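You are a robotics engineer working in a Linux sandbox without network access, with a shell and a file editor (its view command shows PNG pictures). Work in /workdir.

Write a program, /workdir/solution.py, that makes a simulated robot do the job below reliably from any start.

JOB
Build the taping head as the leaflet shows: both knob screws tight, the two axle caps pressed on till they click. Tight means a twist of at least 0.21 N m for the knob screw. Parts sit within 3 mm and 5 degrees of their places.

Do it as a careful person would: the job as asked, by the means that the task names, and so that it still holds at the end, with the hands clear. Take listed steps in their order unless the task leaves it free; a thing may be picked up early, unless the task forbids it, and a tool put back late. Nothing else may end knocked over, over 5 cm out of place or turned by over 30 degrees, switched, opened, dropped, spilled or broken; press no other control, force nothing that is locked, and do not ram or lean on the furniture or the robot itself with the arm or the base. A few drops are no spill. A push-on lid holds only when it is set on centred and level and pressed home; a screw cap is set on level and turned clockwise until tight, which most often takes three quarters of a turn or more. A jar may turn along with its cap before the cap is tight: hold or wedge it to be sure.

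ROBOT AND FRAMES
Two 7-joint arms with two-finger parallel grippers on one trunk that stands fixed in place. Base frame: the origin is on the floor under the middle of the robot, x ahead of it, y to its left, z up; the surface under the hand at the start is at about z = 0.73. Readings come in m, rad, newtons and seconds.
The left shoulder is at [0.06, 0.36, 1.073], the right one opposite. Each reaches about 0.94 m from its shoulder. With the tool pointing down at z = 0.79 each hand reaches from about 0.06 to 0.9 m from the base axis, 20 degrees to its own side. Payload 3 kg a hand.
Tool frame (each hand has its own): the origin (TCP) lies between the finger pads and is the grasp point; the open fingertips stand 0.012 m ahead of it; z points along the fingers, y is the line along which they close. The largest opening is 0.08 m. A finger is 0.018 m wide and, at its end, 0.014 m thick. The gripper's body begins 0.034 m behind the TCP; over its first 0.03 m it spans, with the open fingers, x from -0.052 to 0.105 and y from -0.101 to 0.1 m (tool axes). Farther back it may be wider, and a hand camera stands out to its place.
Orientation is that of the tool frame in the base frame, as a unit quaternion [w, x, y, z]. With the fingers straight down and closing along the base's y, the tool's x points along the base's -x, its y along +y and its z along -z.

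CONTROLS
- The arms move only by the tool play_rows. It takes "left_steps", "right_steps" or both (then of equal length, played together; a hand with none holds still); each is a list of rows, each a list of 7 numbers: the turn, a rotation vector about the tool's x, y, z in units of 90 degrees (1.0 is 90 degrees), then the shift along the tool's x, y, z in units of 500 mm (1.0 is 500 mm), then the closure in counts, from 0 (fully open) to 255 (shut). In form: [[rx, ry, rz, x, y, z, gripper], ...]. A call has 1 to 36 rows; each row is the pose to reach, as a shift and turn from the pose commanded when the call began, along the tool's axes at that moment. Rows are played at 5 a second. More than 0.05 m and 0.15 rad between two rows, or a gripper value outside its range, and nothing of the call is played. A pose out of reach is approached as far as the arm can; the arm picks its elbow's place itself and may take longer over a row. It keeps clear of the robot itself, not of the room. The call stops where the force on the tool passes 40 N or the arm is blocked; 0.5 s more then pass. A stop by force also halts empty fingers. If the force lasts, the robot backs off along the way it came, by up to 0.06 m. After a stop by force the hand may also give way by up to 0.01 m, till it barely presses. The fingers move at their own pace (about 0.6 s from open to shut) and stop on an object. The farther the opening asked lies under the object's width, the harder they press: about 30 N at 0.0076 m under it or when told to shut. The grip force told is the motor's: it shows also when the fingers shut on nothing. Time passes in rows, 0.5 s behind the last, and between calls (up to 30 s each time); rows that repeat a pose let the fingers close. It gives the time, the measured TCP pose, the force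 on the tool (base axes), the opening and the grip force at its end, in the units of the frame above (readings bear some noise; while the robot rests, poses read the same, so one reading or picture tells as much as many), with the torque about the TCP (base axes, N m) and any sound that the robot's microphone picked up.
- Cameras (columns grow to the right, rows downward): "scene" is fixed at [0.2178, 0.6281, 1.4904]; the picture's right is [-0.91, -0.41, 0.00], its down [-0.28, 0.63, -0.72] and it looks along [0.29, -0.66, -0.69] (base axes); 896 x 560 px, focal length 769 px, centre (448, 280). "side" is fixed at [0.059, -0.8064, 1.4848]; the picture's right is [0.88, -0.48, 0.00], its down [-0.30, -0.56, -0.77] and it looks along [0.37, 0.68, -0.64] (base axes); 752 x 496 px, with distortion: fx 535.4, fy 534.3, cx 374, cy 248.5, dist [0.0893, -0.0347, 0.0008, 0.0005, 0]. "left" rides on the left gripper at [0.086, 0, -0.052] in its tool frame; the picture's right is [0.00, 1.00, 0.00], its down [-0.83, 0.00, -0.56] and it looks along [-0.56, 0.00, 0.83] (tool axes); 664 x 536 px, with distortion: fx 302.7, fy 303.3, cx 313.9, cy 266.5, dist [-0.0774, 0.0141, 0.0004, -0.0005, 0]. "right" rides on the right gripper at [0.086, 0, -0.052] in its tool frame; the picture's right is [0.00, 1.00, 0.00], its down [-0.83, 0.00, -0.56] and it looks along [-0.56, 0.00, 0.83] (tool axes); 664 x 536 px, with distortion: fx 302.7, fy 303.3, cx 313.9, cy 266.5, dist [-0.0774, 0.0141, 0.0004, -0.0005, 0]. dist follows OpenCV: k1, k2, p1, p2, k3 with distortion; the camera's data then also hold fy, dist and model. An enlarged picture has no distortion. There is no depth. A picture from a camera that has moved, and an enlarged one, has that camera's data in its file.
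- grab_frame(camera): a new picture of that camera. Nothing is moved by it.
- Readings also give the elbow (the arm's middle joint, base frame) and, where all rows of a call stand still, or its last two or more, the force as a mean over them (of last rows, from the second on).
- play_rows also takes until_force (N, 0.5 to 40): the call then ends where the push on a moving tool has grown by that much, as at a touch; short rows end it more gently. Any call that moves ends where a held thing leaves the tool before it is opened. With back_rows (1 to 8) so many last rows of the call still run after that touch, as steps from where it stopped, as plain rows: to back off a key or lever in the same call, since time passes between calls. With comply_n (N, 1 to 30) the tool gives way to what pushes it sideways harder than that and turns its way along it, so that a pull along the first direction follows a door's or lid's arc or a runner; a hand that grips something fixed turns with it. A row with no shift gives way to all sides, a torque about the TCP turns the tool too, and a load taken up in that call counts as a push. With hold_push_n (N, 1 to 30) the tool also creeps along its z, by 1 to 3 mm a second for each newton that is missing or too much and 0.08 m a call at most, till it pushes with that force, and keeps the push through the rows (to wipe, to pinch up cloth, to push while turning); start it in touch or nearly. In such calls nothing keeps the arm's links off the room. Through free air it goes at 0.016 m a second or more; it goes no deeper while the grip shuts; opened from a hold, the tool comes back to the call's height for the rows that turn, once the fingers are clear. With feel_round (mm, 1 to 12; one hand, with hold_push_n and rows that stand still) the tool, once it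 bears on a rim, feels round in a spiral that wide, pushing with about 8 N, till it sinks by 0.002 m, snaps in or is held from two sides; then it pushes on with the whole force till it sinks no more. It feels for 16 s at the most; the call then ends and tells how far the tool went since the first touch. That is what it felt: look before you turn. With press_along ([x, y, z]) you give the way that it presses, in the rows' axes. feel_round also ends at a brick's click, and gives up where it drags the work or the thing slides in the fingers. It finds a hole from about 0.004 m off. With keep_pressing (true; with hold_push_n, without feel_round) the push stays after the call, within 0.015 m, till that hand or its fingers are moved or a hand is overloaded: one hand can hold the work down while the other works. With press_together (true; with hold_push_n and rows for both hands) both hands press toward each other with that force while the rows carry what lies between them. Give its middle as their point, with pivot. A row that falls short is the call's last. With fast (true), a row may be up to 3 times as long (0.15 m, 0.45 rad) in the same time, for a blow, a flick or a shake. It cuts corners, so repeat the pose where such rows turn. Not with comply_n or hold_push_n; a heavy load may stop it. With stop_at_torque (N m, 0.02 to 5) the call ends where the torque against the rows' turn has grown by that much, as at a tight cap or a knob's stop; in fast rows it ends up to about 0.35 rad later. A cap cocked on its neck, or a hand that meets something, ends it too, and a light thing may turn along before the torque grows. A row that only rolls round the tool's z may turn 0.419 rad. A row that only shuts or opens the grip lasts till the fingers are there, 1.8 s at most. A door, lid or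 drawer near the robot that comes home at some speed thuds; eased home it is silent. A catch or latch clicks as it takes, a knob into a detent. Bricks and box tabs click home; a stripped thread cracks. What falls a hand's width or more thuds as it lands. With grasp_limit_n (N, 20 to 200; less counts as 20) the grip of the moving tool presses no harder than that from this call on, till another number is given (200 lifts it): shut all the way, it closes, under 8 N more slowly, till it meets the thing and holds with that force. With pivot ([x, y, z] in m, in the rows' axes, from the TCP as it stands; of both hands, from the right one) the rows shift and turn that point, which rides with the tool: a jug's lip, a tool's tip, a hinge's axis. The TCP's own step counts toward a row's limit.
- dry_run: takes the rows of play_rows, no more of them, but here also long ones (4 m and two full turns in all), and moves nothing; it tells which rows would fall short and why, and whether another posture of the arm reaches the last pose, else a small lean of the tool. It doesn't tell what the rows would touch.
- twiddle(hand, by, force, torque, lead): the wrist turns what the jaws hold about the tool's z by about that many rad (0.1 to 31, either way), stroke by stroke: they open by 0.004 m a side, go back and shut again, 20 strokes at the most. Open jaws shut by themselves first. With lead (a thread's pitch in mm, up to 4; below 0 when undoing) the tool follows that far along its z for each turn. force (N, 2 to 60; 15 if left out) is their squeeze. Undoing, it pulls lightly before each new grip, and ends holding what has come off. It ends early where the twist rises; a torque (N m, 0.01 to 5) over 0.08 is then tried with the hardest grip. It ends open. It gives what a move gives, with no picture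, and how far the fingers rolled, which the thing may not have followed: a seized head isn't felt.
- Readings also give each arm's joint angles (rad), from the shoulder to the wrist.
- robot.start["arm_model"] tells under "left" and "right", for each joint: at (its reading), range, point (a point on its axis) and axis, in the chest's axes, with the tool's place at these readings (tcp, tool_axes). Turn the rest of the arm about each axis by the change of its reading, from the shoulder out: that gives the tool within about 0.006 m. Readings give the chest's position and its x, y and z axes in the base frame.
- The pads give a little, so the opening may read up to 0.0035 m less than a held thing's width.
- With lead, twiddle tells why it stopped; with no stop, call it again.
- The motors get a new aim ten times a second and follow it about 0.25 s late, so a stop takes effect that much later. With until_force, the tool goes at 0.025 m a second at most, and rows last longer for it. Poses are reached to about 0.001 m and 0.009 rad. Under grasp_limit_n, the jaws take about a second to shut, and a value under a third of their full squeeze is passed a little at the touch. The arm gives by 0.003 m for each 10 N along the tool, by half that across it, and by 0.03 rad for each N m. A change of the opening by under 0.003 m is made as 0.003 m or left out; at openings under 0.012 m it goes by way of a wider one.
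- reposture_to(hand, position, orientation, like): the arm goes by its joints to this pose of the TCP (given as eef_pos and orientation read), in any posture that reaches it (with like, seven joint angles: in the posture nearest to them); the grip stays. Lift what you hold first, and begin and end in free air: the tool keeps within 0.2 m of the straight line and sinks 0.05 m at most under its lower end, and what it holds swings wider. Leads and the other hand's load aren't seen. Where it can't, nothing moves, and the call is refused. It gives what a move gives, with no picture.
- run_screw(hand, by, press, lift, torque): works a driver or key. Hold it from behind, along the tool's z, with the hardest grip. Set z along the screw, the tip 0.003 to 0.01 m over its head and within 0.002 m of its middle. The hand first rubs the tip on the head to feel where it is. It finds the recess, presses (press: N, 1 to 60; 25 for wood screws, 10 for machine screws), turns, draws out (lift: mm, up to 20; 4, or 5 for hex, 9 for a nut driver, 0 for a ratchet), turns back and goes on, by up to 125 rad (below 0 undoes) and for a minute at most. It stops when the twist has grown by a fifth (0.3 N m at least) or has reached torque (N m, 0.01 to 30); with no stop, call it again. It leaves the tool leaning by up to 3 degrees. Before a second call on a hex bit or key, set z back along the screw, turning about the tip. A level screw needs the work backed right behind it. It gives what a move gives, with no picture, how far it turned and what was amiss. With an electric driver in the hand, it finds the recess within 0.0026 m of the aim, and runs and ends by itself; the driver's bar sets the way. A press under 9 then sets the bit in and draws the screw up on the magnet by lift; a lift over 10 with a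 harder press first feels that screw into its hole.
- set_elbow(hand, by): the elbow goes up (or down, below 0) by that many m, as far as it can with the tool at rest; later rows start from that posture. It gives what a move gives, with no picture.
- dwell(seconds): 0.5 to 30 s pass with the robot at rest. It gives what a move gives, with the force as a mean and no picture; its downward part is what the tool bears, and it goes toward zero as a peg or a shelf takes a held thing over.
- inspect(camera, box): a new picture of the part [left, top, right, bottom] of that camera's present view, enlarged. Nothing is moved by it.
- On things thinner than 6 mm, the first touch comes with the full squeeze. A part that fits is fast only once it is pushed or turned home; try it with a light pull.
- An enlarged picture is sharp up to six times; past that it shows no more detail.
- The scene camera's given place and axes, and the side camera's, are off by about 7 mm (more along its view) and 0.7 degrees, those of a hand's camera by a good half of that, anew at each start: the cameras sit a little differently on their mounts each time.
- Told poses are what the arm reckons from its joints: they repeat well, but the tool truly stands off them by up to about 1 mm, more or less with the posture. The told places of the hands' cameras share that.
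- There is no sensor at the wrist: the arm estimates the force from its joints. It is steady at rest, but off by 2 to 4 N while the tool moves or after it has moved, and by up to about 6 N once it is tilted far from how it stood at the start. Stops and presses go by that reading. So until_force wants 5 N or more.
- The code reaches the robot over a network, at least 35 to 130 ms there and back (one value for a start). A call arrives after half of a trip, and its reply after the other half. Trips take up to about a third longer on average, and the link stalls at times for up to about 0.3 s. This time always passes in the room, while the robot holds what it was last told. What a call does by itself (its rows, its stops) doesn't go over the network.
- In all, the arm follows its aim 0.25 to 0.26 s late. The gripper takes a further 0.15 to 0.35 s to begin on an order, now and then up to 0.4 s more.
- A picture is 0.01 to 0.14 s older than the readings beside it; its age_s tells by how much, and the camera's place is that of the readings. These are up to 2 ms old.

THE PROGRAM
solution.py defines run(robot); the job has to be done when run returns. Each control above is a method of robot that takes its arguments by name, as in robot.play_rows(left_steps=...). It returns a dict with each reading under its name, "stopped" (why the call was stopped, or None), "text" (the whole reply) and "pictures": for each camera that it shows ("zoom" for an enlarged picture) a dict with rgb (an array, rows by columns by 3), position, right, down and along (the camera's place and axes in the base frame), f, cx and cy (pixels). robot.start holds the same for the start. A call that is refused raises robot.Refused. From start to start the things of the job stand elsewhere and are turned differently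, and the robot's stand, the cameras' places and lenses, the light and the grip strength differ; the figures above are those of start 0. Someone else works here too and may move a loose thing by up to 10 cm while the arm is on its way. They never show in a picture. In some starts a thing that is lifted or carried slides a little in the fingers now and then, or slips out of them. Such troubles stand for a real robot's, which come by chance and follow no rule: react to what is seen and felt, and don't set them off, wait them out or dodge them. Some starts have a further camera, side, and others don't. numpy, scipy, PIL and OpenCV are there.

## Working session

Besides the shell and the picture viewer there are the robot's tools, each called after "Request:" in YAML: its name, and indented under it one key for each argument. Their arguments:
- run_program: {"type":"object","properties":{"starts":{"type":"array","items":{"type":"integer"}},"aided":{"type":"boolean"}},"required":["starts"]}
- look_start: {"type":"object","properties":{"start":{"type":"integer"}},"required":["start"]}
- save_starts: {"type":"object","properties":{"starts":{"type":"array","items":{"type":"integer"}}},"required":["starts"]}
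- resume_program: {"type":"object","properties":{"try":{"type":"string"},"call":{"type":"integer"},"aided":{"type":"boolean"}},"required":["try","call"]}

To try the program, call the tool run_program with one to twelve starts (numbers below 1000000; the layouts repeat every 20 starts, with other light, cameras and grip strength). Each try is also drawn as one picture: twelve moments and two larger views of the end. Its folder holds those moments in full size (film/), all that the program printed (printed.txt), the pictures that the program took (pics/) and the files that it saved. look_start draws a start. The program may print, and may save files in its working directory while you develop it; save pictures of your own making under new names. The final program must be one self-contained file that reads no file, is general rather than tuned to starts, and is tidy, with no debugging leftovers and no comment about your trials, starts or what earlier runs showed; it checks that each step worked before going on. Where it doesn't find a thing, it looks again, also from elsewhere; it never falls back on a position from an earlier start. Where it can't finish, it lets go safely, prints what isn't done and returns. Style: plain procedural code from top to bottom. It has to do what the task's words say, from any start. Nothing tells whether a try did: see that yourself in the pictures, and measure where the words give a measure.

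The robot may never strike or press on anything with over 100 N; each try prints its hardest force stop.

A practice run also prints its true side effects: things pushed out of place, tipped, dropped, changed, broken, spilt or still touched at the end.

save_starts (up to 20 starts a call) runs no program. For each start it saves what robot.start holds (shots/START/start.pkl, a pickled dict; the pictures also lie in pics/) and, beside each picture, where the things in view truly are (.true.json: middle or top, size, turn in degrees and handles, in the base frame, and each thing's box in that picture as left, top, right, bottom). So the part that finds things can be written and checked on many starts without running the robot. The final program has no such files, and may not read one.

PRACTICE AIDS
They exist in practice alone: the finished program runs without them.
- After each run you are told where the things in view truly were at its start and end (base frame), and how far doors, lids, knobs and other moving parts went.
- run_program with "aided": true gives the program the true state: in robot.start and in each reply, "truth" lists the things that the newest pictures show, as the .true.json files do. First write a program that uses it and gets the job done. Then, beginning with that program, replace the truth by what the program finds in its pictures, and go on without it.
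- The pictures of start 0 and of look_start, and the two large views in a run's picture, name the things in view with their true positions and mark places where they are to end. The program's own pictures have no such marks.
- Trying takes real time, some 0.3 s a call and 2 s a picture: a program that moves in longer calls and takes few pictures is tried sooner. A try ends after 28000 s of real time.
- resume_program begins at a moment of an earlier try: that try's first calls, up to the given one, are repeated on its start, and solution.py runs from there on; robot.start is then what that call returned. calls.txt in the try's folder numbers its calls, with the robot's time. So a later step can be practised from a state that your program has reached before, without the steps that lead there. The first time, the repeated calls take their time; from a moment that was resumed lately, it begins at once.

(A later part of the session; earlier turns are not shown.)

```bash
cd /workdir; cat src/40_plan.py src/50_search.py
```

```text
# ---------------------------------------------------------------- planning

# How each kind is held: its width between the pads, the point that the pads'
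# ends close on, and the height on it that the fingertips have to stay above.
HOLDS = {"guide": (24, (0, 0, 51), 0), "wiper": (34, (0, 0, 51), 0), "press": (48, (0, 0, 44), 0),
         "sleeve": (22, (0, 0, 53), 0), "chute": (21, (0, 1.5, 51), 0), "plate": (16, (0, -2, 15), 8),
         "lower bush": (15.8, (0, 0, 12), 6.5), "upper bush": (30, (0, 0, 16), 10.5),
         "screw": (27.6, (0, 0, 27), 16), "cap": (18, (0, 0, 8), 2.5)}
ROUND = set(HOLDS) - {"chute", "plate"}
# The tilts at which a fallen thing may be let go so that it settles nearer to upright.
TIPPED = {"cap": (25, 90, 110), "screw": (65.5, 90, 110), "lower bush": (30, 55, 118.5), "upper bush": (61.5, 100)}
SPINS = [pose(rotation=turn("z", a * DEG)) for a in range(0, 360, 10)]


def opening_for(kind, grip):
    """How far the jaws open to pass round a thing."""
    points = carry(inv(grip), MODELS[kind]["skin"])
    in_the_way = (np.abs(points[:, 0]) < 0.011) & (points[:, 2] < 0.012) & (np.abs(points[:, 1]) < 0.034)
    return 2 * np.abs(points[in_the_way, 1]).max() + 0.012


def grips_for(kind, T, askew=False):
    """Tool poses, in a thing's frame, by which it can be taken as it stands or lies."""
    _, point, floor = HOLDS[kind]
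    depths = [0.006]
    if upright(T):
        T, yaw, level = np.eye(4), 0.0, floor * MM
        turns = list(itertools.product((0,) if kind in ROUND else (0, 180), (0, 10, -10, 20, -20, 30, -30, 45, -45)))
        depths += [0.015] * (point[2] > 40)
    else:
        yaw, level = heading(T[:3, 2]), carry(T, MODELS[kind]["skin"])[:, 2].min() + 2 * MM
        point = (0, 0, 3) if kind == "lower bush" else point
        turns = list(itertools.product((0, 180), (-45, -35, -25, -15, 0, 15, 25, 35, 45)))
        if askew:
            turns += itertools.product([a for a in range(0, 360, 15) if a % 180], (0, -20, 20, 40))
    tools = [pose(carry(T, np.array(point) * MM), pointing(yaw + a * DEG, tilt * DEG)) @ pose([0, 0, -depth])
             for a, tilt in turns for depth in depths if not tilt or depth == depths[0]]
    return [inv(T) @ aloft(tool, hand_boxes(0)[:1], level) for tool in tools]


def room_cost(tool, boxes, points):
    """What it costs to have the hand here: nothing upright in the clear, endless where it would touch."""
    if lean(tool) > 52 * DEG or lowest(tool, boxes[6:]) < TABLE_Z + 0.006 or lowest(tool, boxes) < TABLE_Z + MM:
        return np.inf
    room = min(clearance(raised(tool, 0.004), boxes[:6], points), clearance(tool, boxes[6:], points))
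    return 0.012 / room - 0.6 + (lean(tool) / (30 * DEG)) ** 2 if room > 0.003 else np.inf


def arm_cost(hand, tool):
    effort = max(strain(hand, tool), strain(hand, raised(tool, max(0, CLEAR_Z + 0.03 - tool[2, 3]))))
    turning = abs(yaw_of(hand, tool) - mid_yaw(hand, tool[:3, 3]))
    return 2 * effort ** 2 + 0.1 * turning if effort < 1.1 else np.inf


def rated(kind, poses, grip, others):
    """For each hand, the poses of a thing at which this grip is possible, the cheapest first."""
    boxes, points = hand_boxes(opening_for(kind, grip)), obstacles(others)
    shallow = norm(grip[:3, 3] - np.array(HOLDS[kind][1]) * MM) > 0.014
    flaw = 0.7 * shallow + 6 * abs(grip[2, 1]) * (kind in ROUND)
    choices = {hand: [] for hand in HANDS}
    for place in poses:
        near = points[norm(points[:, :2] - place[:2, 3]) < 0.3]
        for T in [place @ spin for spin in SPINS] if kind in ROUND and lean(place) < 20 * DEG else [place]:
            room = room_cost(T @ grip, boxes, near) + flaw
            for hand in HANDS if room < np.inf else ():
                choices[hand].append((room + arm_cost(hand, T @ grip), T))
    return {hand: sorted((c for c in choices[hand] if c[0] < np.inf), key=lambda c: c[0]) for hand in HANDS}


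def options(kind, starts, goals, others, straight=False):
    """Ways to take a thing from a start to a goal, as (hand, grip, rated starts, rated goals)."""
    ways = []
    for grip in grips_for(kind, starts[0], askew=not upright(goals[0])):
        if not straight or lean(grip) < DEG:
            takes = rated(kind, starts, grip, others)
            if any(takes.values()):
                puts = rated(kind, goals, grip, others)
                ways += [(hand, grip, takes[hand], puts[hand]) for hand in HANDS if takes[hand] and puts[hand]]
    return ways


def unlike(choices):
    """The choices that differ clearly from the first."""
    first = choices[0][1]
    return [(cost, T) for cost, T in choices
            if norm(T[:3, 3] - first[:3, 3]) > 0.02 or norm(untwist(inv(first) @ T)[3:]) > 25 * DEG]


def visit(T, grip):
    """The tool's way down to a thing at T and up again."""
    over = raised(T, max(0, CLEAR_Z - T[2, 3])) @ grip
    return [over, T @ grip, over]


def aspects(thing):
    """A thing's pose, and the other way to read it if it lies and both its ends are alike."""
    if upright(thing["T"]) or MODELS[thing["kind"]]["height"] < 0.05:
        return [thing["T"]]
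    centre = pose(carry(thing["T"], [0, 0, MODELS[thing["kind"]]["middle"][2]]))
    return [thing["T"], centre @ pose(rotation=turn("z", np.pi)) @ inv(centre) @ thing["T"]]


def choose(robot, candidates, goals, straight=False):
    """The easiest way within reach to take one of the things to a goal: thing, hand and tool pose."""
    ways = [(thing, *way) for thing in candidates if goals
            for way in options(thing["kind"], aspects(thing), goals, without(thing), straight)]
    for _ in range(60):
        ways = [way for way in ways if way[3] and way[4]]
        if not ways:
            break
        ways.sort(key=lambda w: w[3][0][0] + w[4][0][0] + 0.3 * is_parked(w[1]))
        thing, hand, grip, takes, puts = ways[0]
        make_room(robot, hand)
        if not in_reach(robot, hand, visit(takes[0][1], grip)):
            takes[:] = unlike(takes)
        elif not in_reach(robot, hand, visit(takes[0][1], grip) + visit(puts[0][1], grip)):
            puts[:] = unlike(puts)
        else:
            thing["T"] = takes[0][1]
            return thing, hand, thing["T"] @ grip
    return None


def free_places(thing, tilt):
    """Roomy poses for a thing on the part of the table that is known to bear things."""
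    kind = thing["kind"]
    spin = -heading(-thing["T"][2]) / DEG if kind == "chute" and tilt else 0
    points = obstacles(THINGS)[::3]
    grid = np.array(list(itertools.product(*(np.arange(a, b, 0.02) for a, b in TABLE_AREA.T))))
    grid = grid[[cv2.pointPolygonTest(TABLE["outline"], tuple(p), True) > 0.02 for p in grid]]
    room = cKDTree(points[:, :2]).query(grid)[0]
    far = np.max([norm(grid - SHOULDER[hand][:2]) for hand in HANDS], axis=0)
    merit = np.minimum(room, 0.11) - 0.1 * np.maximum(0, far - 0.68)
    spots = []
    for spot in grid[np.argsort(-merit)][:np.sum(room > 0.045)]:
        if len(spots) < 8 and all(norm(spot - other) > 0.07 for other in spots):
            spots.append(spot)
    yaws = [0] if kind in ROUND and not tilt else range(0, 360, 30)
    bounds = np.array([[MODELS[kind]["skin"].min(0), MODELS[kind]["skin"].max(0)]])
    poses = [resting(kind, tilt, spot, yaw * DEG, spin) for spot in spots for yaw in yaws]
    return [T for T in poses if clearance(T, bounds, obstacles(without(thing))) > 0.015]


def stopovers(thing, tilt, goals):
    """Free places from which a thing is easily taken on to a goal."""
    places = free_places(thing, tilt)
    ways = options(thing["kind"], places, goals, without(thing)) if places and goals else []
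    totals = [(cost + puts[0][0], T) for _, _, takes, puts in ways for cost, T in takes]
    least = min((total for total, _ in totals), default=0)
    return [place for place in places if any(total < least + 1.5 and np.allclose(T[:, 2:], place[:, 2:])
                                             and (thing["kind"] in ROUND or np.allclose(T, place))
                                             for total, T in totals)]


def block_holes():
    """The poses of a screw in the free holes of the block."""
    stands = [things("block")[0]["T"] @ pose(np.array([*hole, BLOCK_TOP - SHANK]) * MM) for hole in BLOCK_HOLES]
    return [T for T in stands if all(norm(screw["T"][:3, 3] - T[:3, 3]) > 0.01 for screw in things("screw"))]


def stages(thing, goals):
    """Places that bring a part nearer to its goal, the best first, each with the thing that they lie on."""
    kind, tilt = thing["kind"], tilt_of(thing["T"])
    if kind == "screw":
        stands = block_holes()
        yield stands, things("block")[0]
    else:
        stands = stopovers(thing, 0, goals)
        yield stands, None
    if not upright(thing["T"]):
        yield stopovers(thing, tilt, stands or free_places(thing, 0)), None
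        for lesser in TIPPED.get(kind, ()):
            if lesser < tilt - 10:
                yield free_places(thing, lesser), None


def next_move(robot, kind, seat):
    """What to do next to get a part of this kind on its seat.

    That is the move itself where it can be made. Else the part is stood up or
    taken to a better place first, or a neighbour is taken out of its way.
    Gives thing, hand, tool pose, the goals and the thing that they lie on.
    """
    goals = [head()["T"] @ seat]
    parts = sorted(things(kind), key=lambda thing: tilt_of(thing["T"]))
    plan = choose(robot, [thing for thing in parts if kind != "screw" or upright(thing["T"])], goals, kind == "screw")
    if plan:
        return *plan, goals, head()
    for thing in parts:
        for places, host in stages(thing, goals):
            plan = choose(robot, [thing], places)
            if plan:
                return *plan, places, host
    for thing in parts:
        for blocker in blockers(thing):
            places = free_places(blocker, 0 if upright(blocker["T"]) else tilt_of(blocker["T"]))
            places = [T for T in places if norm(T[:2, 3] - thing["T"][:2, 3]) > 0.14]
            plan = choose(robot, [blocker], places)
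            if plan:
                return *plan, places, None
    raise Trouble(f"no way was found to take the {NAMES[kind]} to its place")


def blockers(thing):
    """The loose neighbours of a thing, first those without which it could be taken."""
    def cost_without(neighbour):
        grips = grips_for(thing["kind"], thing["T"])
        takes = (rated(thing["kind"], [thing["T"]], grip, without(thing, neighbour)) for grip in grips)
        return min((choices[0][0] for take in takes for choices in take.values() if choices), default=np.inf)

    def distance(neighbour):
        return norm(skin_of(neighbour)[:, :2] - middle(thing)[:2]).min()

    near = [other for other in without(thing) if other["kind"] in HOLDS and distance(other) < 0.11
            and not (other["kind"] == "screw" and upright(other["T"]))]
    return sorted(near, key=lambda other: (cost_without(other), distance(other)))


# --------------------------------------------------------------- searching

KIT = {"block": 1, "plate": 1, "press": 1, "wiper": 1, "chute": 1, "sleeve": 2, "guide": 3,
       "upper bush": 1, "lower bush": 1, "screw": 2, "cap": 2}
LOOKOUTS = [(0.44, 0.40), (0.66, 0.38), (0.66, 0.12), (0.42, 0.10)]
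LOOKOUT_Z = TABLE_Z + 0.295


def measure_thing(view, thing, reach=4):
    """Measures a thing that stands about where it was. Tells whether it is there."""
    big = thing["kind"] in ("head", "plate", "block")
    freedom = (5, 5, 2, 0.2, 0.2, 3) if thing["kind"] == "head" else (5, 5, 0.5, 0.1, 0.1, 8)
    T, share = fit(thing["kind"], thing["T"], [view], freedom, reach, without(thing))
    if share < (0.55 if big else 0.7):
        return False
    thing["T"] = T
    return True


def is_there(robot, hand, thing, reach=4):
    return measure_thing(look(robot, hand, skin_of(thing)), thing, reach)


def measure_grip(robot, hand):
    """Sees whether the held thing has slid or turned in the fingers, and by how much."""
    arm = ARMS[hand]
    thing = arm["held"]
    kind, T, axes = thing["kind"], thing["T"], arm["tool"][:3, :3]
    views = [look(robot, hand, skin_of(thing))]
    T, share = fit(kind, T, views, (0.3, 0.3, 0.3, 0.2, 0.2, 0.2), 1, (), axes)
    if share < 0.9:
        starts = [raised(T, -drop) for drop in (0, 0.005, 0.01, 0.015)]
        for freedom in ((1, 0.3, 4, 0.3, 0.5, 0.3), (3, 0.5, 4, 1, 8, 1)):
            moved, better = max((fit(kind, start, views, freedom, 3, (), axes) for start in starts),
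                                key=lambda result: result[1])
            if better > max(0.6, share + 0.08):
                T, share = moved, better
    if share > 0.6:
        arm["grip"] = inv(T) @ arm["tool"]
        follow()


def gone(robot, hand, spot):
    """The things round a spot that should show in the hand's camera and do not."""
    view, lost = look(robot, hand), []
    for thing in without(*things("easel"), *things("block")):
        points, others = skin_of(thing), without(thing)
        if thing.get("sure") or norm(points[:, :2] - spot[:2]).min() > 0.22:
            continue
        if covered(points, view, others).mean() < 0.4:
            if fit(thing["kind"], thing["T"], [view], (3, 3, 0.5, 0.1, 0.1, 3), 3, others)[1] < 0.25:
                lost.append(thing)
    return lost


def survey(robot, yaw=0.0):
    """Pictures of the whole table from both hands."""
    views = []
    for hand in HANDS:
        make_room(robot, hand)
        for x, y in LOOKOUTS:
            lookout = pose([x, SIDE[hand] * y - 0.04, 1.0], pointing(SIDE[hand] * yaw, 15 * DEG))
            if travel(robot, hand, aloft(lookout, boxes_of(hand), LOOKOUT_Z)):
                views.append(look(robot, hand))
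    return views


def free_hand(point):
    """The empty hand that is best placed to look at a point."""
    empty = [hand for hand in HANDS if not ARMS[hand]["held"]]
    return min(empty, key=lambda hand: norm(point - SHOULDER[hand]) + 0.15 * is_parked(hand))


def views_round(robot, hand, point, turns, points=None):
    """Pictures from over a point, with the hand turned and tilted in these ways."""
    make_room(robot, hand)
    out = (point - SHOULDER[hand])[:2]
    over = np.r_[SHOULDER[hand][:2] + unit(out) * np.clip(norm(out), 0.33, 0.68), TABLE_Z + 0.25]
    boxes, solids = boxes_of(hand), obstacles(things("easel"))
    for yaw, tilt in turns:
        T = pose(over, pointing(mid_yaw(hand, over) + SIDE[hand] * yaw * DEG, tilt * DEG))
        if clearance(T, boxes, solids) < 0.02:
            T = aloft(T, boxes, LOOKOUT_Z)
        if travel(robot, hand, T):
            yield look(robot, hand, points)


def confirmed(robot, candidates, count, certain):
    """Up to so many of the candidates; those that score less than certain are looked at closely first."""
    chosen, doubts = [], 0
    for thing in candidates:
        if len(chosen) == count or doubts == count + 3:
            break
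        if any(overlap(thing, other) for other in THINGS + chosen):
            continue
        if thing["score"] < certain:
            doubts += 1
            spot = middle(thing)
            views = views_round(robot, free_hand(spot), spot, [(0, 0), (90, 0)], skin_of(thing))
            if not any(measure_thing(view, thing, 5) for view in views):
                continue
        chosen.append(thing)
    return chosen


def look_for(robot, lost):
    """Finds things again, first round where they were and then all over the table."""
    spot = middle(lost[0])
    area = np.array([spot[:2] - 0.24, spot[:2] + 0.24])
    THINGS[:] = without(*lost)
    views = list(views_round(robot, free_hand(spot), spot, [(100, 5), (0, 5), (-100, 5)]))
    for yaw in (0, -50 * DEG, None):
        for thing in list(lost) if views else []:
            for found in confirmed(robot, find(thing["kind"], views, THINGS, area, True), 1, np.inf):
                thing.update(sure=norm(middle(found) - middle(thing)) < 0.005, T=found["T"])
                THINGS.append(thing)
                lost = [other for other in lost if other is not thing]
        if not lost:
            return
        if yaw is not None:
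            views, area = views + survey(robot, yaw), TABLE_AREA
    raise Trouble(f"the {NAMES[lost[0]['kind']]} was not found again")


def set_cameras(robot):
    """Calibrates both hand cameras on the bare frame."""
    turns = [(130, 0), (65, -12), (0, 15), (-60, 0), (-120, 0)]
    for hand in reversed(HANDS):
        for _ in range(3):
            views = list(views_round(robot, hand, middle(head()), turns, skin_of(head())))
            if calibrate(hand, head(), views) < 0.5 * MM:
                break
            ARMS[hand]["mount"] = CAMERA_ON_TOOL
            look_for(robot, [head()])
        else:
            raise Trouble("the cameras could not be calibrated")


def take_stock(robot):
    """Finds the frame, the easel and all the parts."""
    views = []
    for yaw in (0, -50 * DEG, 40 * DEG):
        views += survey(robot, yaw)
        if not things("easel"):
            THINGS.extend(find_easel(views))
        if not things("head"):
            THINGS.extend(find("head", views, THINGS)[:1])
            if not things("head"):
                continue
            set_cameras(robot)
        for kind, count in KIT.items():
            if len(things(kind)) < count:
                candidates = find(kind, views, THINGS, fallen=yaw != 0)
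                THINGS.extend(confirmed(robot, candidates, count - len(things(kind)), 1.15))
        missing = [kind for kind, count in KIT.items() if len(things(kind)) < count]
        if not missing:
            TABLE["outline"] = cv2.convexHull(np.float32(obstacles(THINGS)[:, :2]))
            return
    raise Trouble(f"the {NAMES[missing[0] if things('head') else 'head']} was not found")
```

```bash
cd /workdir; cat src/60_handle.py src/70_job.py; cat dev/sum.py dev/ov.py dev/t8.py dev/t10.py dev/h.py; ls runs
```

```text
# ---------------------------------------------------------------- handling

def rise(robot, hand):
    start = ARMS[hand]["tool"]
    play(robot, hand, between(start, aloft(start, boxes_of(hand)), 0.012), rest=3)


def let_go(robot, hand):
    """Opens the jaws and lifts the hand clear."""
    arm = ARMS[hand]
    opening = arm["opening"]
    if arm["held"]:
        opening = max(opening, opening_for(arm["held"]["kind"], arm["grip"]))
    arm["held"] = None
    set_jaws(robot, hand, opening)
    rise(robot, hand)


def holds(hand):
    """Whether the jaws are as far apart as the held thing is wide."""
    arm = ARMS[hand]
    return bool(arm["held"]) and arm["opening"] > HOLDS[arm["held"]["kind"]][0] * MM - 0.006


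def grasp(robot, hand, thing, grip):
    """Lowers the open jaws round a thing and shuts them. Tells whether they hold it."""
    arm = ARMS[hand]
    move(robot, hand, aloft(thing["T"] @ grip, boxes_of(hand), skin_of(thing)[:, 2].max() + 0.006), rest=1)
    feel(robot, hand, thing["T"] @ grip, rest=1)
    if off_by(hand, thing["T"] @ grip) > 0.003:
        return False
    grip = inv(thing["T"]) @ arm["tool"]
    set_jaws(robot, hand, 0)
    centre = carry(inv(grip), np.array(HOLDS[thing["kind"]][1]) * MM)
    arm["held"], arm["grip"] = thing, grip @ pose([0, centre[1], 0])
    return holds(hand)


def take(robot, hand, thing, grip):
    """Takes a thing by the planned grip and lifts it. Tells whether it is in the hand."""
    set_jaws(robot, hand, opening_for(thing["kind"], grip))
    if not travel(robot, hand, aloft(thing["T"] @ grip, boxes_of(hand))):
        return False
    lost = gone(robot, hand, middle(thing))
    if not lost and is_there(robot, hand, thing):
        move(robot, hand, aloft(thing["T"] @ grip, boxes_of(hand), skin_of(thing)[:, 2].max() + 0.01), rest=3)
        if is_there(robot, hand, thing, 2) and grasp(robot, hand, thing, grip):
            rise(robot, hand)
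            if holds(hand):
                return True
        let_go(robot, hand)
    look_for(robot, lost or [thing])
    return False


def best_seat(robot, hand, base, seats):
    """The seat, turned as suits the arm, at which the held thing can be put down."""
    arm = ARMS[hand]
    make_room(robot, hand)
    choices = rated(arm["held"]["kind"], [base @ seat for seat in seats], arm["grip"], without(arm["held"]))[hand]
    for _ in range(12):
        if not choices:
            break
        if in_reach(robot, hand, visit(choices[0][1], arm["grip"])):
            return inv(base) @ choices[0][1]
        choices = unlike(choices)
    return None


def sight(robot, hand, seat, grip):
    """Measures the head with the empty hand from where the plate, which hides it, is to be put on."""
    if travel(robot, hand, raised(head()["T"] @ seat @ grip, 0.07)) and is_there(robot, hand, head()):
        move(robot, hand, raised(head()["T"] @ seat @ grip, 0.05), rest=3)
        if is_there(robot, hand, head()):
            return True
    look_for(robot, [head()])
    return False


def line_up(robot, hand, host, seat):
    """Brings the held thing to just over its seat, measuring both on the way. Gives the goal, or None."""
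    arm, thing = ARMS[hand], ARMS[hand]["held"]
    goal = host["T"] @ seat if host else seat
    if not travel(robot, hand, aloft(goal @ arm["grip"], boxes_of(hand))):
        return None
    mouth = TABLE_Z + MM * {"head": PIN_TOP, "block": BLOCK_TOP, None: 6}[host and host["kind"]]
    for margin in (0.009, 0.004):
        if not holds(hand):
            return None
        measure_grip(robot, hand)
        if host and thing["kind"] != "plate":
            if not is_there(robot, hand, host):
                rise(robot, hand)
                look_for(robot, [host])
                return None
            goal = host["T"] @ seat
        lowest_point = carry(goal, MODELS[thing["kind"]]["skin"])[:, 2].min()
        move(robot, hand, goal @ pose((mouth + margin - lowest_point) * goal[2, :3]) @ arm["grip"], rest=3)
    return goal if holds(hand) else None


def relative(places, host):
    return [inv(host["T"]) @ place for place in places] if host else places


def put(robot, hand, host, seats):
    """Lowers the held thing to one of the seats, on the host or else on the table. Gives its pose, or None."""
    arm, thing = ARMS[hand], ARMS[hand]["held"]
    for _ in range(3):
        seat = best_seat(robot, hand, host["T"] if host else np.eye(4), seats) if holds(hand) else None
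        if seat is None:
            break
        goal = line_up(robot, hand, host, seat)
        if goal is None:
            continue
        for force in (8, 14):
            feel(robot, hand, goal @ arm["grip"], force, rest=1)
            if holds(hand) and thing["T"][2, 3] - goal[2, 3] < 0.003:
                return goal
            if not holds(hand) or thing["T"][2, 3] > TABLE_Z + (PIN_TOP - 12) * MM or host is not head():
                break
        if holds(hand):
            rise(robot, hand)
            if host and thing["kind"] == "plate":
                look_for(robot, [host])
    return None


def leave(robot, hand, place):
    """Lets the held thing go at its place, or after it has slipped out, and sees where it is."""
    thing = ARMS[hand]["held"]
    let_go(robot, hand)
    if place is not None:
        thing["T"] = place
    if place is None or not is_there(robot, hand, thing, 8):
        look_for(robot, [thing])


def set_aside(robot, hand):
    """Puts down what the hand holds, wherever there is room."""
    thing, place = ARMS[hand]["held"], None
    tilt = 0 if upright(thing["T"]) else tilt_of(thing["T"])
    if thing["kind"] == "screw":
        block, tilt = things("block")[0], RESTS["screw"][0][0]
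        place = put(robot, hand, block, relative(block_holes(), block))
    if place is None and holds(hand):
        place = put(robot, hand, None, free_places(thing, tilt))
    if place is None and holds(hand):
        raise Trouble(f"no place was found to put the {NAMES[thing['kind']]} down")
    leave(robot, hand, place)


# ----------------------------------------------------------------- the job

# The leaflet's steps: the part, its seat on the frame, and how far over that the hand stops.
STEPS = [("lower bush", (*PRESS_PIN, 12.7), 42), ("press", (*PRESS_PIN, 17.7), 1),
         ("upper bush", (*PRESS_PIN, 61.7), 3), *[("guide", (*pin, 12.7), 1) for pin in GUIDE_PINS],
         ("wiper", (*WIPER_PIN, 12.7), 1), ("chute", (-2, -46, 12.3), 1),
         *[("sleeve", (*post, 12.5), 1) for post in POSTS], ("plate", (0, 0, 80.3), 0.5),
         *[("screw", (*post, 73.4), 4) for post in POSTS],
         *[("cap", (*pin, 86), 4) for pin in (PRESS_PIN, WIPER_PIN)]]
TORQUE, LEAST_TORQUE, PITCH = 0.34, 0.25, 1.25


def tighten(robot, hand):
    """Turns the screw in until the twist has twice come up. Tells whether it did."""
    tight = 0
    for _ in range(5):
        why = read_arms(robot.twiddle(hand=hand, by=2 if tight else 31, torque=TORQUE, lead=PITCH))["stopped"] or ""
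        slipped = re.search(r"about ([0-9.]+) N m", why)
        tight += "torque asked for" in why or bool(slipped) and float(slipped[1]) > LEAST_TORQUE
        if tight == 2:
            return True
    return False


def click_on(robot, hand):
    """Presses the cap down. Tells whether it was heard to snap on."""
    feel(robot, hand, raised(ARMS[hand]["tool"], -0.014), 28)
    return any("snap" in sound or "click" in sound for sound in SOUNDS)


FASTENERS = {"screw": tighten, "cap": click_on}


def gap_over(robot, hand, thing, seat):
    """How far over its seat the picture shows the part, or None if it is not there."""
    thing["T"] = head()["T"] @ seat
    view = look(robot, hand, np.vstack([skin_of(head()), skin_of(thing)]))
    measure_thing(view, head())
    place, best = head()["T"] @ seat, 0.6
    gap = None
    for height in np.arange(0, (PIN_TOP + 4) * MM - seat[2, 3], 0.004):
        T, share = fit(thing["kind"], raised(place, height), [view], (0.7, 0.7, 3, 0.5, 0.5, 1), 2.5, without(thing))
        if share > best:
            best, gap = share + 0.05, T[2, 3] - place[2, 3]
        if best > 0.9:
            break
    return gap


def finish(robot, hand, thing, grip, seat, stop):
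    """Fastens a part that has been lowered on to the head, lets go and checks it. Tells whether it is on."""
    kind = thing["kind"]
    seat = seat @ pose(rotation=turn("z", heading((inv(head()["T"]) @ thing["T"])[:, 0]) * (kind in ROUND)))
    fast = kind not in FASTENERS
    for attempt in range(3):
        if holds(hand) and kind in FASTENERS:
            fast = FASTENERS[kind](robot, hand) or (kind == "cap" and attempt > 0)
        let_go(robot, hand)
        gap = gap_over(robot, hand, thing, seat)
        if gap is None:
            return False
        if fast and gap < max(0.002, stop - 0.004):
            return True
        thing["T"] = head()["T"] @ raised(seat, gap)
        set_jaws(robot, hand, opening_for(kind, grip))
        if grasp(robot, hand, thing, grip) and kind not in FASTENERS:
            feel(robot, hand, head()["T"] @ raised(seat, stop) @ ARMS[hand]["grip"], 20)
    let_go(robot, hand)
    raise Trouble(f"the {NAMES[kind]} does not go home")


def fit_part(robot, kind, place, stop):
    """One step of the leaflet."""
    seat = pose(np.array(place) * MM)
    for _ in range(10):
        thing, hand, tool, goals, host = next_move(robot, kind, raised(seat, stop * MM))
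        grip, seats = inv(thing["T"]) @ tool, relative(goals, host)
        if kind == "plate" and host and not sight(robot, hand, seat, grip):
            continue
        if not take(robot, hand, thing, grip):
            continue
        SOUNDS.clear()
        place = put(robot, hand, host, seats)
        over_seat = host is head() and norm((inv(head()["T"] @ seat) @ thing["T"])[:2, 3]) < 0.01
        if place is None and holds(hand):
            set_aside(robot, hand)
        elif not over_seat:
            leave(robot, hand, place)
        elif finish(robot, hand, thing, grip, seat, stop * MM):
            MODELS["head"] = joined(MODELS["head"], MODELS[kind], seat[:3, 3])
            THINGS[:] = without(thing)
            for other in THINGS:
                other["sure"] = False
            return
        else:
            look_for(robot, [thing])
    raise Trouble(f"the {NAMES[kind]} could not be fitted")


def withdraw(robot, hand):
    """Gets the hand empty and out of the way."""
    try:
        if holds(hand):
            set_aside(robot, hand)
        park(robot, hand)
    except (Trouble, robot.Refused) as trouble:
        print(f"The {hand} hand is not clear: {trouble}")


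def run(robot):
    set_up(robot)
    done = 0
    try:
        take_stock(robot)
        for step in STEPS:
            fit_part(robot, *step)
            done += 1
    except (Trouble, robot.Refused) as trouble:
        print(f"Stopped: {trouble}.")
        print("Not fitted:", ", ".join(NAMES[kind] for kind, _, _ in STEPS[done:]))
    for hand in HANDS:
        withdraw(robot, hand)
import sys,glob,re
for d in sorted(sum((glob.glob(f'/workdir/runs/{a}*') for a in sys.argv[1:]),[])):
    L=open(d+'/log.txt').read().split('\n'); print('#####',d.split('/')[-1],L[-2][:40], '|', open(d+'/printed.txt').read().strip().replace('\n',' / ')[:200])
    step=''; n=0
    for l in L:
        l=re.sub(r'the force on the tool changed by as much as was asked; the commanded pose now lies on the row.s line, as far along as the tool got','force',l)
        if '=====' in l: step=l.split('step ')[1]; continue
        m=re.search(r'share ([0-9.]+) n\d+ d\[([^]]*)\] r\[([^]]*)\]',l); show=False
        if m:
            sh=float(m[1]); dd=max(abs(float(x)) for x in m[2].split()); rr=[abs(float(x)) for x in m[3].split()]
            show= sh<0.7 or dd>(4 if 'measure_thing' in l else 1.8) or max(rr[:2])>2
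            if 'gone' in l: show=sh<0.35
        elif re.search(r'= False|put = None|gap_over = None|FORCED|FAILED|REFUSED|look_for  |set_aside  |Error|File |dry |reposture',l): show=True
        elif 'find' in l and step: show=True
        elif 'stopped' in l and 'twiddle' not in l and not ('screw' in step and 'force |' in l): show=True
        elif 'twiddle' in l and 'stopped' in l and 'torque asked' not in l: show=True
        elif 'heard' in l and 'snap' not in l: show=True
        if show:
            n+=1
            if n<=int(__import__('os').environ.get('N',25)): print(' ',step,'|',re.sub(r'\s+',' ',l)[:230])
    if n>25: print('  ...',n)
import sys,cv2,numpy as np
def crop(f,size=420):
    im=cv2.imread(f); m=(im[:,:,0]>200)&(im[:,:,1]<90)&(im[:,:,2]>200)
    ys,xs=np.nonzero(m)
    if len(xs)<5: return cv2.resize(im,(size,size))
    cx,cy=(xs.min()+xs.max())//2,(ys.min()+ys.max())//2; h=int(max(np.ptp(xs),np.ptp(ys))*0.62)+8
    im=cv2.copyMakeBorder(im,h,h,h,h,cv2.BORDER_CONSTANT)
    return cv2.resize(im[cy:cy+2*h,cx:cx+2*h],(size,size),interpolation=cv2.INTER_CUBIC)
ims=[crop(f) for f in sys.argv[1:]]; c=min(3,len(ims))
while len(ims)%c: ims.append(ims[0]*0)
cv2.imwrite('/workdir/dev/v.png',np.vstack([np.hstack(ims[i:i+c]) for i in range(0,len(ims),c)]))
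from h import *
core.in_reach=lambda *a:True; core.make_room=lambda *a:None; core.is_parked=lambda *a:0
def start(s):
    THINGS[:]=pickle.load(open(f'things_{s}.pkl','rb')); MODELS['head']=MODELS['frame']
    THINGS[0]['kind']='head'
    TABLE['outline']=cv2.convexHull(np.float32(obstacles(THINGS)[:,:2]))
def mount(t,S):
    MODELS['head']=joined(MODELS['head'],MODELS[t['kind']],S[:3,3]); THINGS[:]=without(t)
def sim(s,until=99):
    t0=time.time(); out=[]
    for k,place,drop in STEPS[:until]:
        S=pose(np.array(place)*MM)
        for i in range(6):
            try: t,h,tool,goals,host=next_move(None,k,raised(S,drop*MM))
            except Trouble: out.append(k.upper()+'!!'); mount(things(k)[0],S); break
            grip=inv(t['T'])@tool; c,g=rated(t['kind'],goals,grip,without(t))[h][0]
            c0=room_cost(tool,hand_boxes(opening_for(t['kind'],grip)),obstacles(without(t)))+arm_cost(h,tool)
            d=f"{t['kind']} {h[0]} {c0:.1f}+{c:.1f} t{lean(tool)/DEG:.0f}/{lean(g@grip)/DEG:.0f}"
            if abs(grip[2,1])>0.01: d+=f' skew{np.arcsin(abs(grip[2,1]))/DEG:.0f}'
            if host is head():
                if c+c0>2.5: out.append(d)
                mount(t,S); break
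            if host is None: out.append(d+f"->{g[:2,3]}")
            elif c+c0>5.5: out.append(d)
            t['T']=g
        else: out.append(k+' LOOP'); mount(things(k)[0],S)
    print(s,'; '.join(out),f'{time.time()-t0:.0f}s',flush=True)
if __name__=='__main__':
    for s in sys.argv[1].split(','): start(s); sim(s)
from h import *
def restore(run,i):
    a,t,tb,MODELS['head'],n=pickle.load(open(f'/workdir/runs/{run}/state{i}.pkl','rb'))
    ARMS.clear(); ARMS.update(a); THINGS[:]=t; TABLE.update(tb)
def topview(name='/workdir/dev/v2.png',extra=()):
    im=np.full((700,1000,3),255,np.uint8); px=lambda p:(int((0.55-p[1])*800),int((0.98-p[0])*800))
    for t in THINGS:
        for p in skin_of(t): cv2.circle(im,px(p),1,(0,0,int(min(255,(p[2]-.73)*2000))),-1)
        cv2.putText(im,t['kind'],px(middle(t)),0,0.45,(255,0,0))
    for p in extra: cv2.circle(im,px(p),1,(0,160,0),-1)
    cv2.imwrite(name,im)
if __name__=='__main__':
    restore(sys.argv[1],int(sys.argv[2])); topview()
    k,place,drop=STEPS[int(sys.argv[2])]
    for t in things(k):
        for g in grips_for(k,t['T']):
            r=rated(k,[t['T']],g,without(t)); q=rated(k,[head()['T']@pose(np.array(place)*MM+[0,0,drop*MM])],g,without(t))
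            print(g[:3,3],round(lean(g)/DEG),{h:(round(r[h][0][0],1) if r[h] else None,round(q[h][0][0],1) if q[h] else None) for h in HANDS})
import sys,glob,pickle,time; sys.path.insert(0,'/workdir/dev')
import core; from core import *
from truth import truth
np.set_printoptions(precision=3,suppress=True,linewidth=170)
KIND={'head frame':'frame','spacer sleeve':'sleeve','guide roller':'guide','wiper roller':'wiper','press roller':'press','flanged bush':'lower bush','tape chute':'chute','cover plate':'plate','knob screw':'screw','axle cap':'cap'}
def load(s,run=None):
    L=pickle.load(open(sorted(glob.glob(f'/workdir/runs/{run or "0[01][019]"}_start{s}/log.pkl'))[-1],'rb'))
    ARMS.clear(); THINGS.clear()
    for h in HANDS: ARMS[h]={'mount':CAMERA_ON_TOOL,'held':None}
    return [dict(make_view(p['hand'],p,p['gap']),tag=p['tag']) for p in L]
def overlay(view,things,scale=1):
    im=np.clip(view['image'][:,:,::-1],0,255).astype(np.uint8); im=cv2.resize(im,None,fx=scale,fy=scale,interpolation=cv2.INTER_CUBIC)
    for t in things:
        e=visible_edges(t['kind'],t['T'],view,[o for o in things if o is not t])
        for u,v in project(view,carry(t['T'],e[:,:3])): cv2.circle(im,(int(((u+.5)*scale-.5)*16),int(((v+.5)*scale-.5)*16)),12,(255,0,255),-1,cv2.LINE_AA,4)
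    return im
def sheet(ims,cols,name='/workdir/dev/v.png',sc=1):
    ims=list(ims)
    while len(ims)%cols: ims.append(np.zeros_like(ims[0]))
    o=np.vstack([np.hstack(ims[i:i+cols]) for i in range(0,len(ims),cols)])
    cv2.imwrite(name,cv2.resize(o,None,fx=sc,fy=sc,interpolation=cv2.INTER_AREA))
import json,os
def restore(run,i):
    a,t,tb,MODELS['head'],n=pickle.load(open(f'/workdir/runs/{run}/state{i}.pkl','rb'))
    ARMS.clear(); ARMS.update(a); THINGS[:]=t; TABLE.update(tb)
def pics(run,lo,hi,hand=None,gap=0.08):
    out=[]
    for f in sorted(glob.glob(f'/workdir/runs/{run}/pics/*.png'),key=lambda f:int(os.path.basename(f).split('_')[0])):
        n,c=os.path.basename(f)[:-4].split('_')[:2]
        if lo<=int(n)<=hi and (c in HANDS or (c=='zoom' and hand)):
            p=json.load(open(f[:-4]+'.json')); p['rgb']=cv2.imread(f)[:,:,::-1]
            out.append(dict(make_view(c if c in HANDS else hand,p,gap),n=int(n)))
    return out
002_start0
003_start0
004_start0
005_start0
006_start0
007_start0
008_start0
009_start21
009_start22
009_start23
009_start24
010_start25
010_start26
010_start27
010_start28
010_start29
010_start30
010_start31
010_start32
011_start33
011_start34
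011_start35
011_start36
011_start37
011_start38
011_start39
011_start40
012_start0
013_start0
014_start0
015_start41
015_start42
015_start43
015_start44
015_start45
015_start46
015_start47
015_start48
```

View /workdir/dev/leaf_s.png

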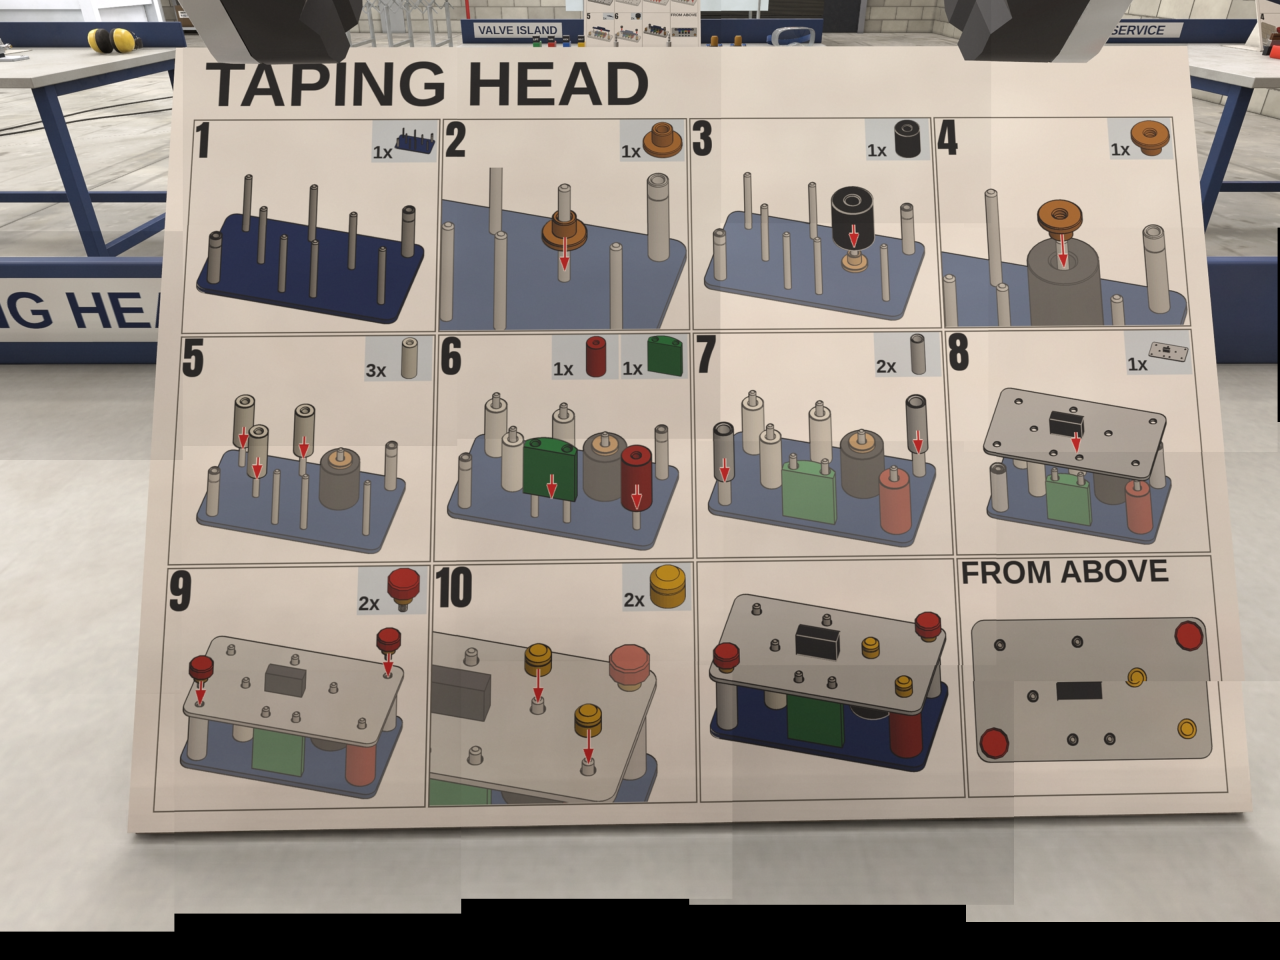

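Request:
run_program:
  starts: [41,43,44]
  aided: true

```text
start 41: the program ran to its end; ended at 765 s after 561 calls; force stops 0; side effects: none; picture: runs/016_start41/film.png
truly, at the start (base frame, m): head frame middle [0.442, -0.01, 0.778], turned 91.0 degrees; spacer sleeve middle [0.423, 0.381, 0.764], turned -168.0 degrees; spacer sleeve middle [0.567, 0.071, 0.764], turned 18.0 degrees; guide roller middle [0.554, 0.25, 0.763], turned 62.0 degrees; guide roller middle [0.603, -0.039, 0.763], turned -14.0 degrees; guide roller middle [0.703, 0.215, 0.763], turned 39.0 degrees; wiper roller middle [0.454, 0.325, 0.763], turned -173.0 degrees; press roller middle [0.478, 0.175, 0.758], turned 20.0 degrees; flanged bush middle [0.337, 0.025, 0.739], turned 26.0 degrees; flanged bush middle [0.367, 0.151, 0.739], turned -102.0 degrees; tape chute middle [0.348, 0.257, 0.763], turned 26.0 degrees; cover plate middle [0.376, -0.314, 0.746], turned -92.0 degrees; knob screw middle [0.542, -0.243, 0.74], turned -42.0 degrees; knob screw middle [0.575, -0.2, 0.74], turned -151.0 degrees; axle cap middle [0.599, 0.014, 0.738], turned 147.0 degrees; axle cap middle [0.461, -0.163, 0.738], turned -30.0 degrees
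truly, at the end (base frame, m): head frame middle [0.442, -0.01, 0.778], turned 91.0 degrees; spacer sleeve middle [0.423, 0.381, 0.764], turned -168.0 degrees; spacer sleeve middle [0.567, 0.071, 0.764], turned 18.0 degrees; guide roller middle [0.632, 0.201, 0.742], turned 29.0 degrees; guide roller middle [0.603, -0.039, 0.763], turned -14.0 degrees; guide roller middle [0.703, 0.215, 0.763], turned 39.0 degrees; wiper roller middle [0.454, 0.325, 0.763], turned -173.0 degrees; press roller middle [0.432, 0.034, 0.777], turned -130.0 degrees; flanged bush middle [0.432, 0.033, 0.752], turned 40.0 degrees; flanged bush middle [0.432, 0.034, 0.801], turned -58.0 degrees; tape chute middle [0.348, 0.257, 0.763], turned 26.0 degrees; cover plate middle [0.376, -0.314, 0.746], turned -92.0 degrees; knob screw middle [0.542, -0.243, 0.74], turned -42.0 degrees; knob screw middle [0.575, -0.2, 0.74], turned -151.0 degrees; axle cap middle [0.599, 0.014, 0.738], turned 147.0 degrees; axle cap middle [0.461, -0.163, 0.738], turned -30.0 degrees
Stopped: the guide roller was not found again.
Not fitted: guide roller, guide roller, guide roller, wiper roller, tape chute, spacer sleeve, spacer sleeve, cover plate, knob screw, knob screw, axle cap, axle cap

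start 43: the program ran to its end; ended at 634 s after 371 calls; force stops 0; side effects: none; picture: runs/016_start43/film.png
truly, at the start (base frame, m): head frame middle [0.65, -0.05, 0.778], turned -90.0 degrees; spacer sleeve middle [0.782, 0.264, 0.764], turned -68.0 degrees; spacer sleeve middle [0.728, 0.175, 0.764], turned 151.0 degrees; guide roller middle [0.639, 0.257, 0.763], turned 127.0 degrees; guide roller middle [0.534, 0.052, 0.763], turned -9.0 degrees; guide roller middle [0.581, 0.185, 0.763], turned -4.0 degrees; wiper roller middle [0.576, 0.109, 0.763], turned -162.0 degrees; press roller middle [0.553, 0.272, 0.758], turned -41.0 degrees; flanged bush middle [0.711, 0.392, 0.739], turned 153.0 degrees; flanged bush middle [0.63, 0.207, 0.739], turned -94.0 degrees; tape chute middle [0.68, 0.105, 0.763], turned 10.0 degrees; cover plate middle [0.601, -0.327, 0.746], turned -90.0 degrees; knob screw middle [0.537, -0.046, 0.74], turned 179.0 degrees; knob screw middle [0.745, -0.118, 0.74], turned -90.0 degrees; axle cap middle [0.829, -0.217, 0.738], turned -50.0 degrees; axle cap middle [0.502, -0.315, 0.738], turned -44.0 degrees
truly, at the end (base frame, m): head frame middle [0.65, -0.05, 0.778], turned -90.0 degrees; spacer sleeve middle [0.62, 0.321, 0.764], turned -61.0 degrees; spacer sleeve middle [0.56, 0.24, 0.764], turned 151.0 degrees; guide roller middle [0.7, 0.361, 0.763], turned 130.0 degrees; guide roller middle [0.534, 0.052, 0.763], turned -9.0 degrees; guide roller middle [0.541, -0.12, 0.763], turned 53.0 degrees; wiper roller middle [0.576, 0.109, 0.763], turned -162.0 degrees; press roller middle [0.659, -0.095, 0.777], turned 141.0 degrees; flanged bush middle [0.66, -0.094, 0.752], turned 124.0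 degrees; flanged bush middle [0.765, 0.203, 0.739], turned 167.0 degrees; tape chute middle [0.602, 0.181, 0.763], turned -60.0 degrees; cover plate middle [0.601, -0.327, 0.746], turned -90.0 degrees; knob screw middle [0.537, -0.046, 0.74], turned 179.0 degrees; knob screw middle [0.745, -0.118, 0.74], turned -90.0 degrees; axle cap middle [0.829, -0.217, 0.738], turned -50.0 degrees; axle cap middle [0.502, -0.315, 0.738], turned -44.0 degrees
Stopped: no way was found to take the upper flanged bush to its place.
Not fitted: upper flanged bush, guide roller, guide roller, guide roller, wiper roller, tape chute, spacer sleeve, spacer sleeve, cover plate, knob screw, knob screw, axle cap, axle cap

start 44: the program ran to its end; ended at 286 s after 190 calls; force stops 0; side effects: none; picture: runs/016_start44/film.png
truly, at the start (base frame, m): head frame middle [0.585, -0.044, 0.778], turned 82.0 degrees; spacer sleeve middle [0.529, 0.116, 0.764], turned 45.0 degrees; spacer sleeve middle [0.397, 0.322, 0.764], turned 113.0 degrees; guide roller middle [0.372, 0.223, 0.763], turned 67.0 degrees; guide roller middle [0.443, -0.155, 0.763], turned -118.0 degrees; guide roller middle [0.527, 0.185, 0.763], turned -168.0 degrees; wiper roller middle [0.608, 0.298, 0.763], turned 139.0 degrees; press roller middle [0.615, 0.217, 0.758], turned -106.0 degrees; flanged bush middle [0.461, 0.155, 0.739], turned -25.0 degrees; flanged bush middle [0.377, 0.108, 0.739], turned -78.0 degrees; tape chute middle [0.453, -0.022, 0.763], turned -51.0 degrees; cover plate middle [0.441, -0.349, 0.746], turned -89.0 degrees; knob screw middle [0.387, -0.168, 0.74], turned 58.0 degrees; knob screw middle [0.673, -0.372, 0.74], turned -39.0 degrees; axle cap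 middle [0.428, 0.052, 0.738], turned -136.0 degrees; axle cap middle [0.379, -0.056, 0.738], turned -148.0 degrees
truly, at the end (base frame, m): head frame middle [0.585, -0.044, 0.778], turned 82.0 degrees; spacer sleeve middle [0.529, 0.116, 0.764], turned 45.0 degrees; spacer sleeve middle [0.397, 0.322, 0.764], turned 113.0 degrees; guide roller middle [0.372, 0.223, 0.763], turned 67.0 degrees; guide roller middle [0.443, -0.155, 0.763], turned -118.0 degrees; guide roller middle [0.527, 0.185, 0.763], turned -168.0 degrees; wiper roller middle [0.608, 0.298, 0.763], turned 139.0 degrees; press roller middle [0.658, 0.13, 0.754], turned -74.0 degrees; flanged bush middle [0.581, 0.001, 0.752], turned 20.0 degrees; flanged bush middle [0.377, 0.108, 0.739], turned -78.0 degrees; tape chute middle [0.453, -0.022, 0.763], turned -51.0 degrees; cover plate middle [0.441, -0.349, 0.746], turned -89.0 degrees; knob screw middle [0.387, -0.168, 0.74], turned 58.0 degrees; knob screw middle [0.673, -0.372, 0.74], turned -39.0 degrees; axle cap middle [0.428, 0.052, 0.738], turned -136.0 degrees; axle cap middle [0.379, -0.056, 0.738], turned -148.0 degrees
Stopped: no way was found to take the press roller to its place.
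Not fitted: press roller, upper flanged bush, guide roller, guide roller, guide roller, wiper roller, tape chute, spacer sleeve, spacer sleeve, cover plate, knob screw, knob screw, axle cap, axle cap
```

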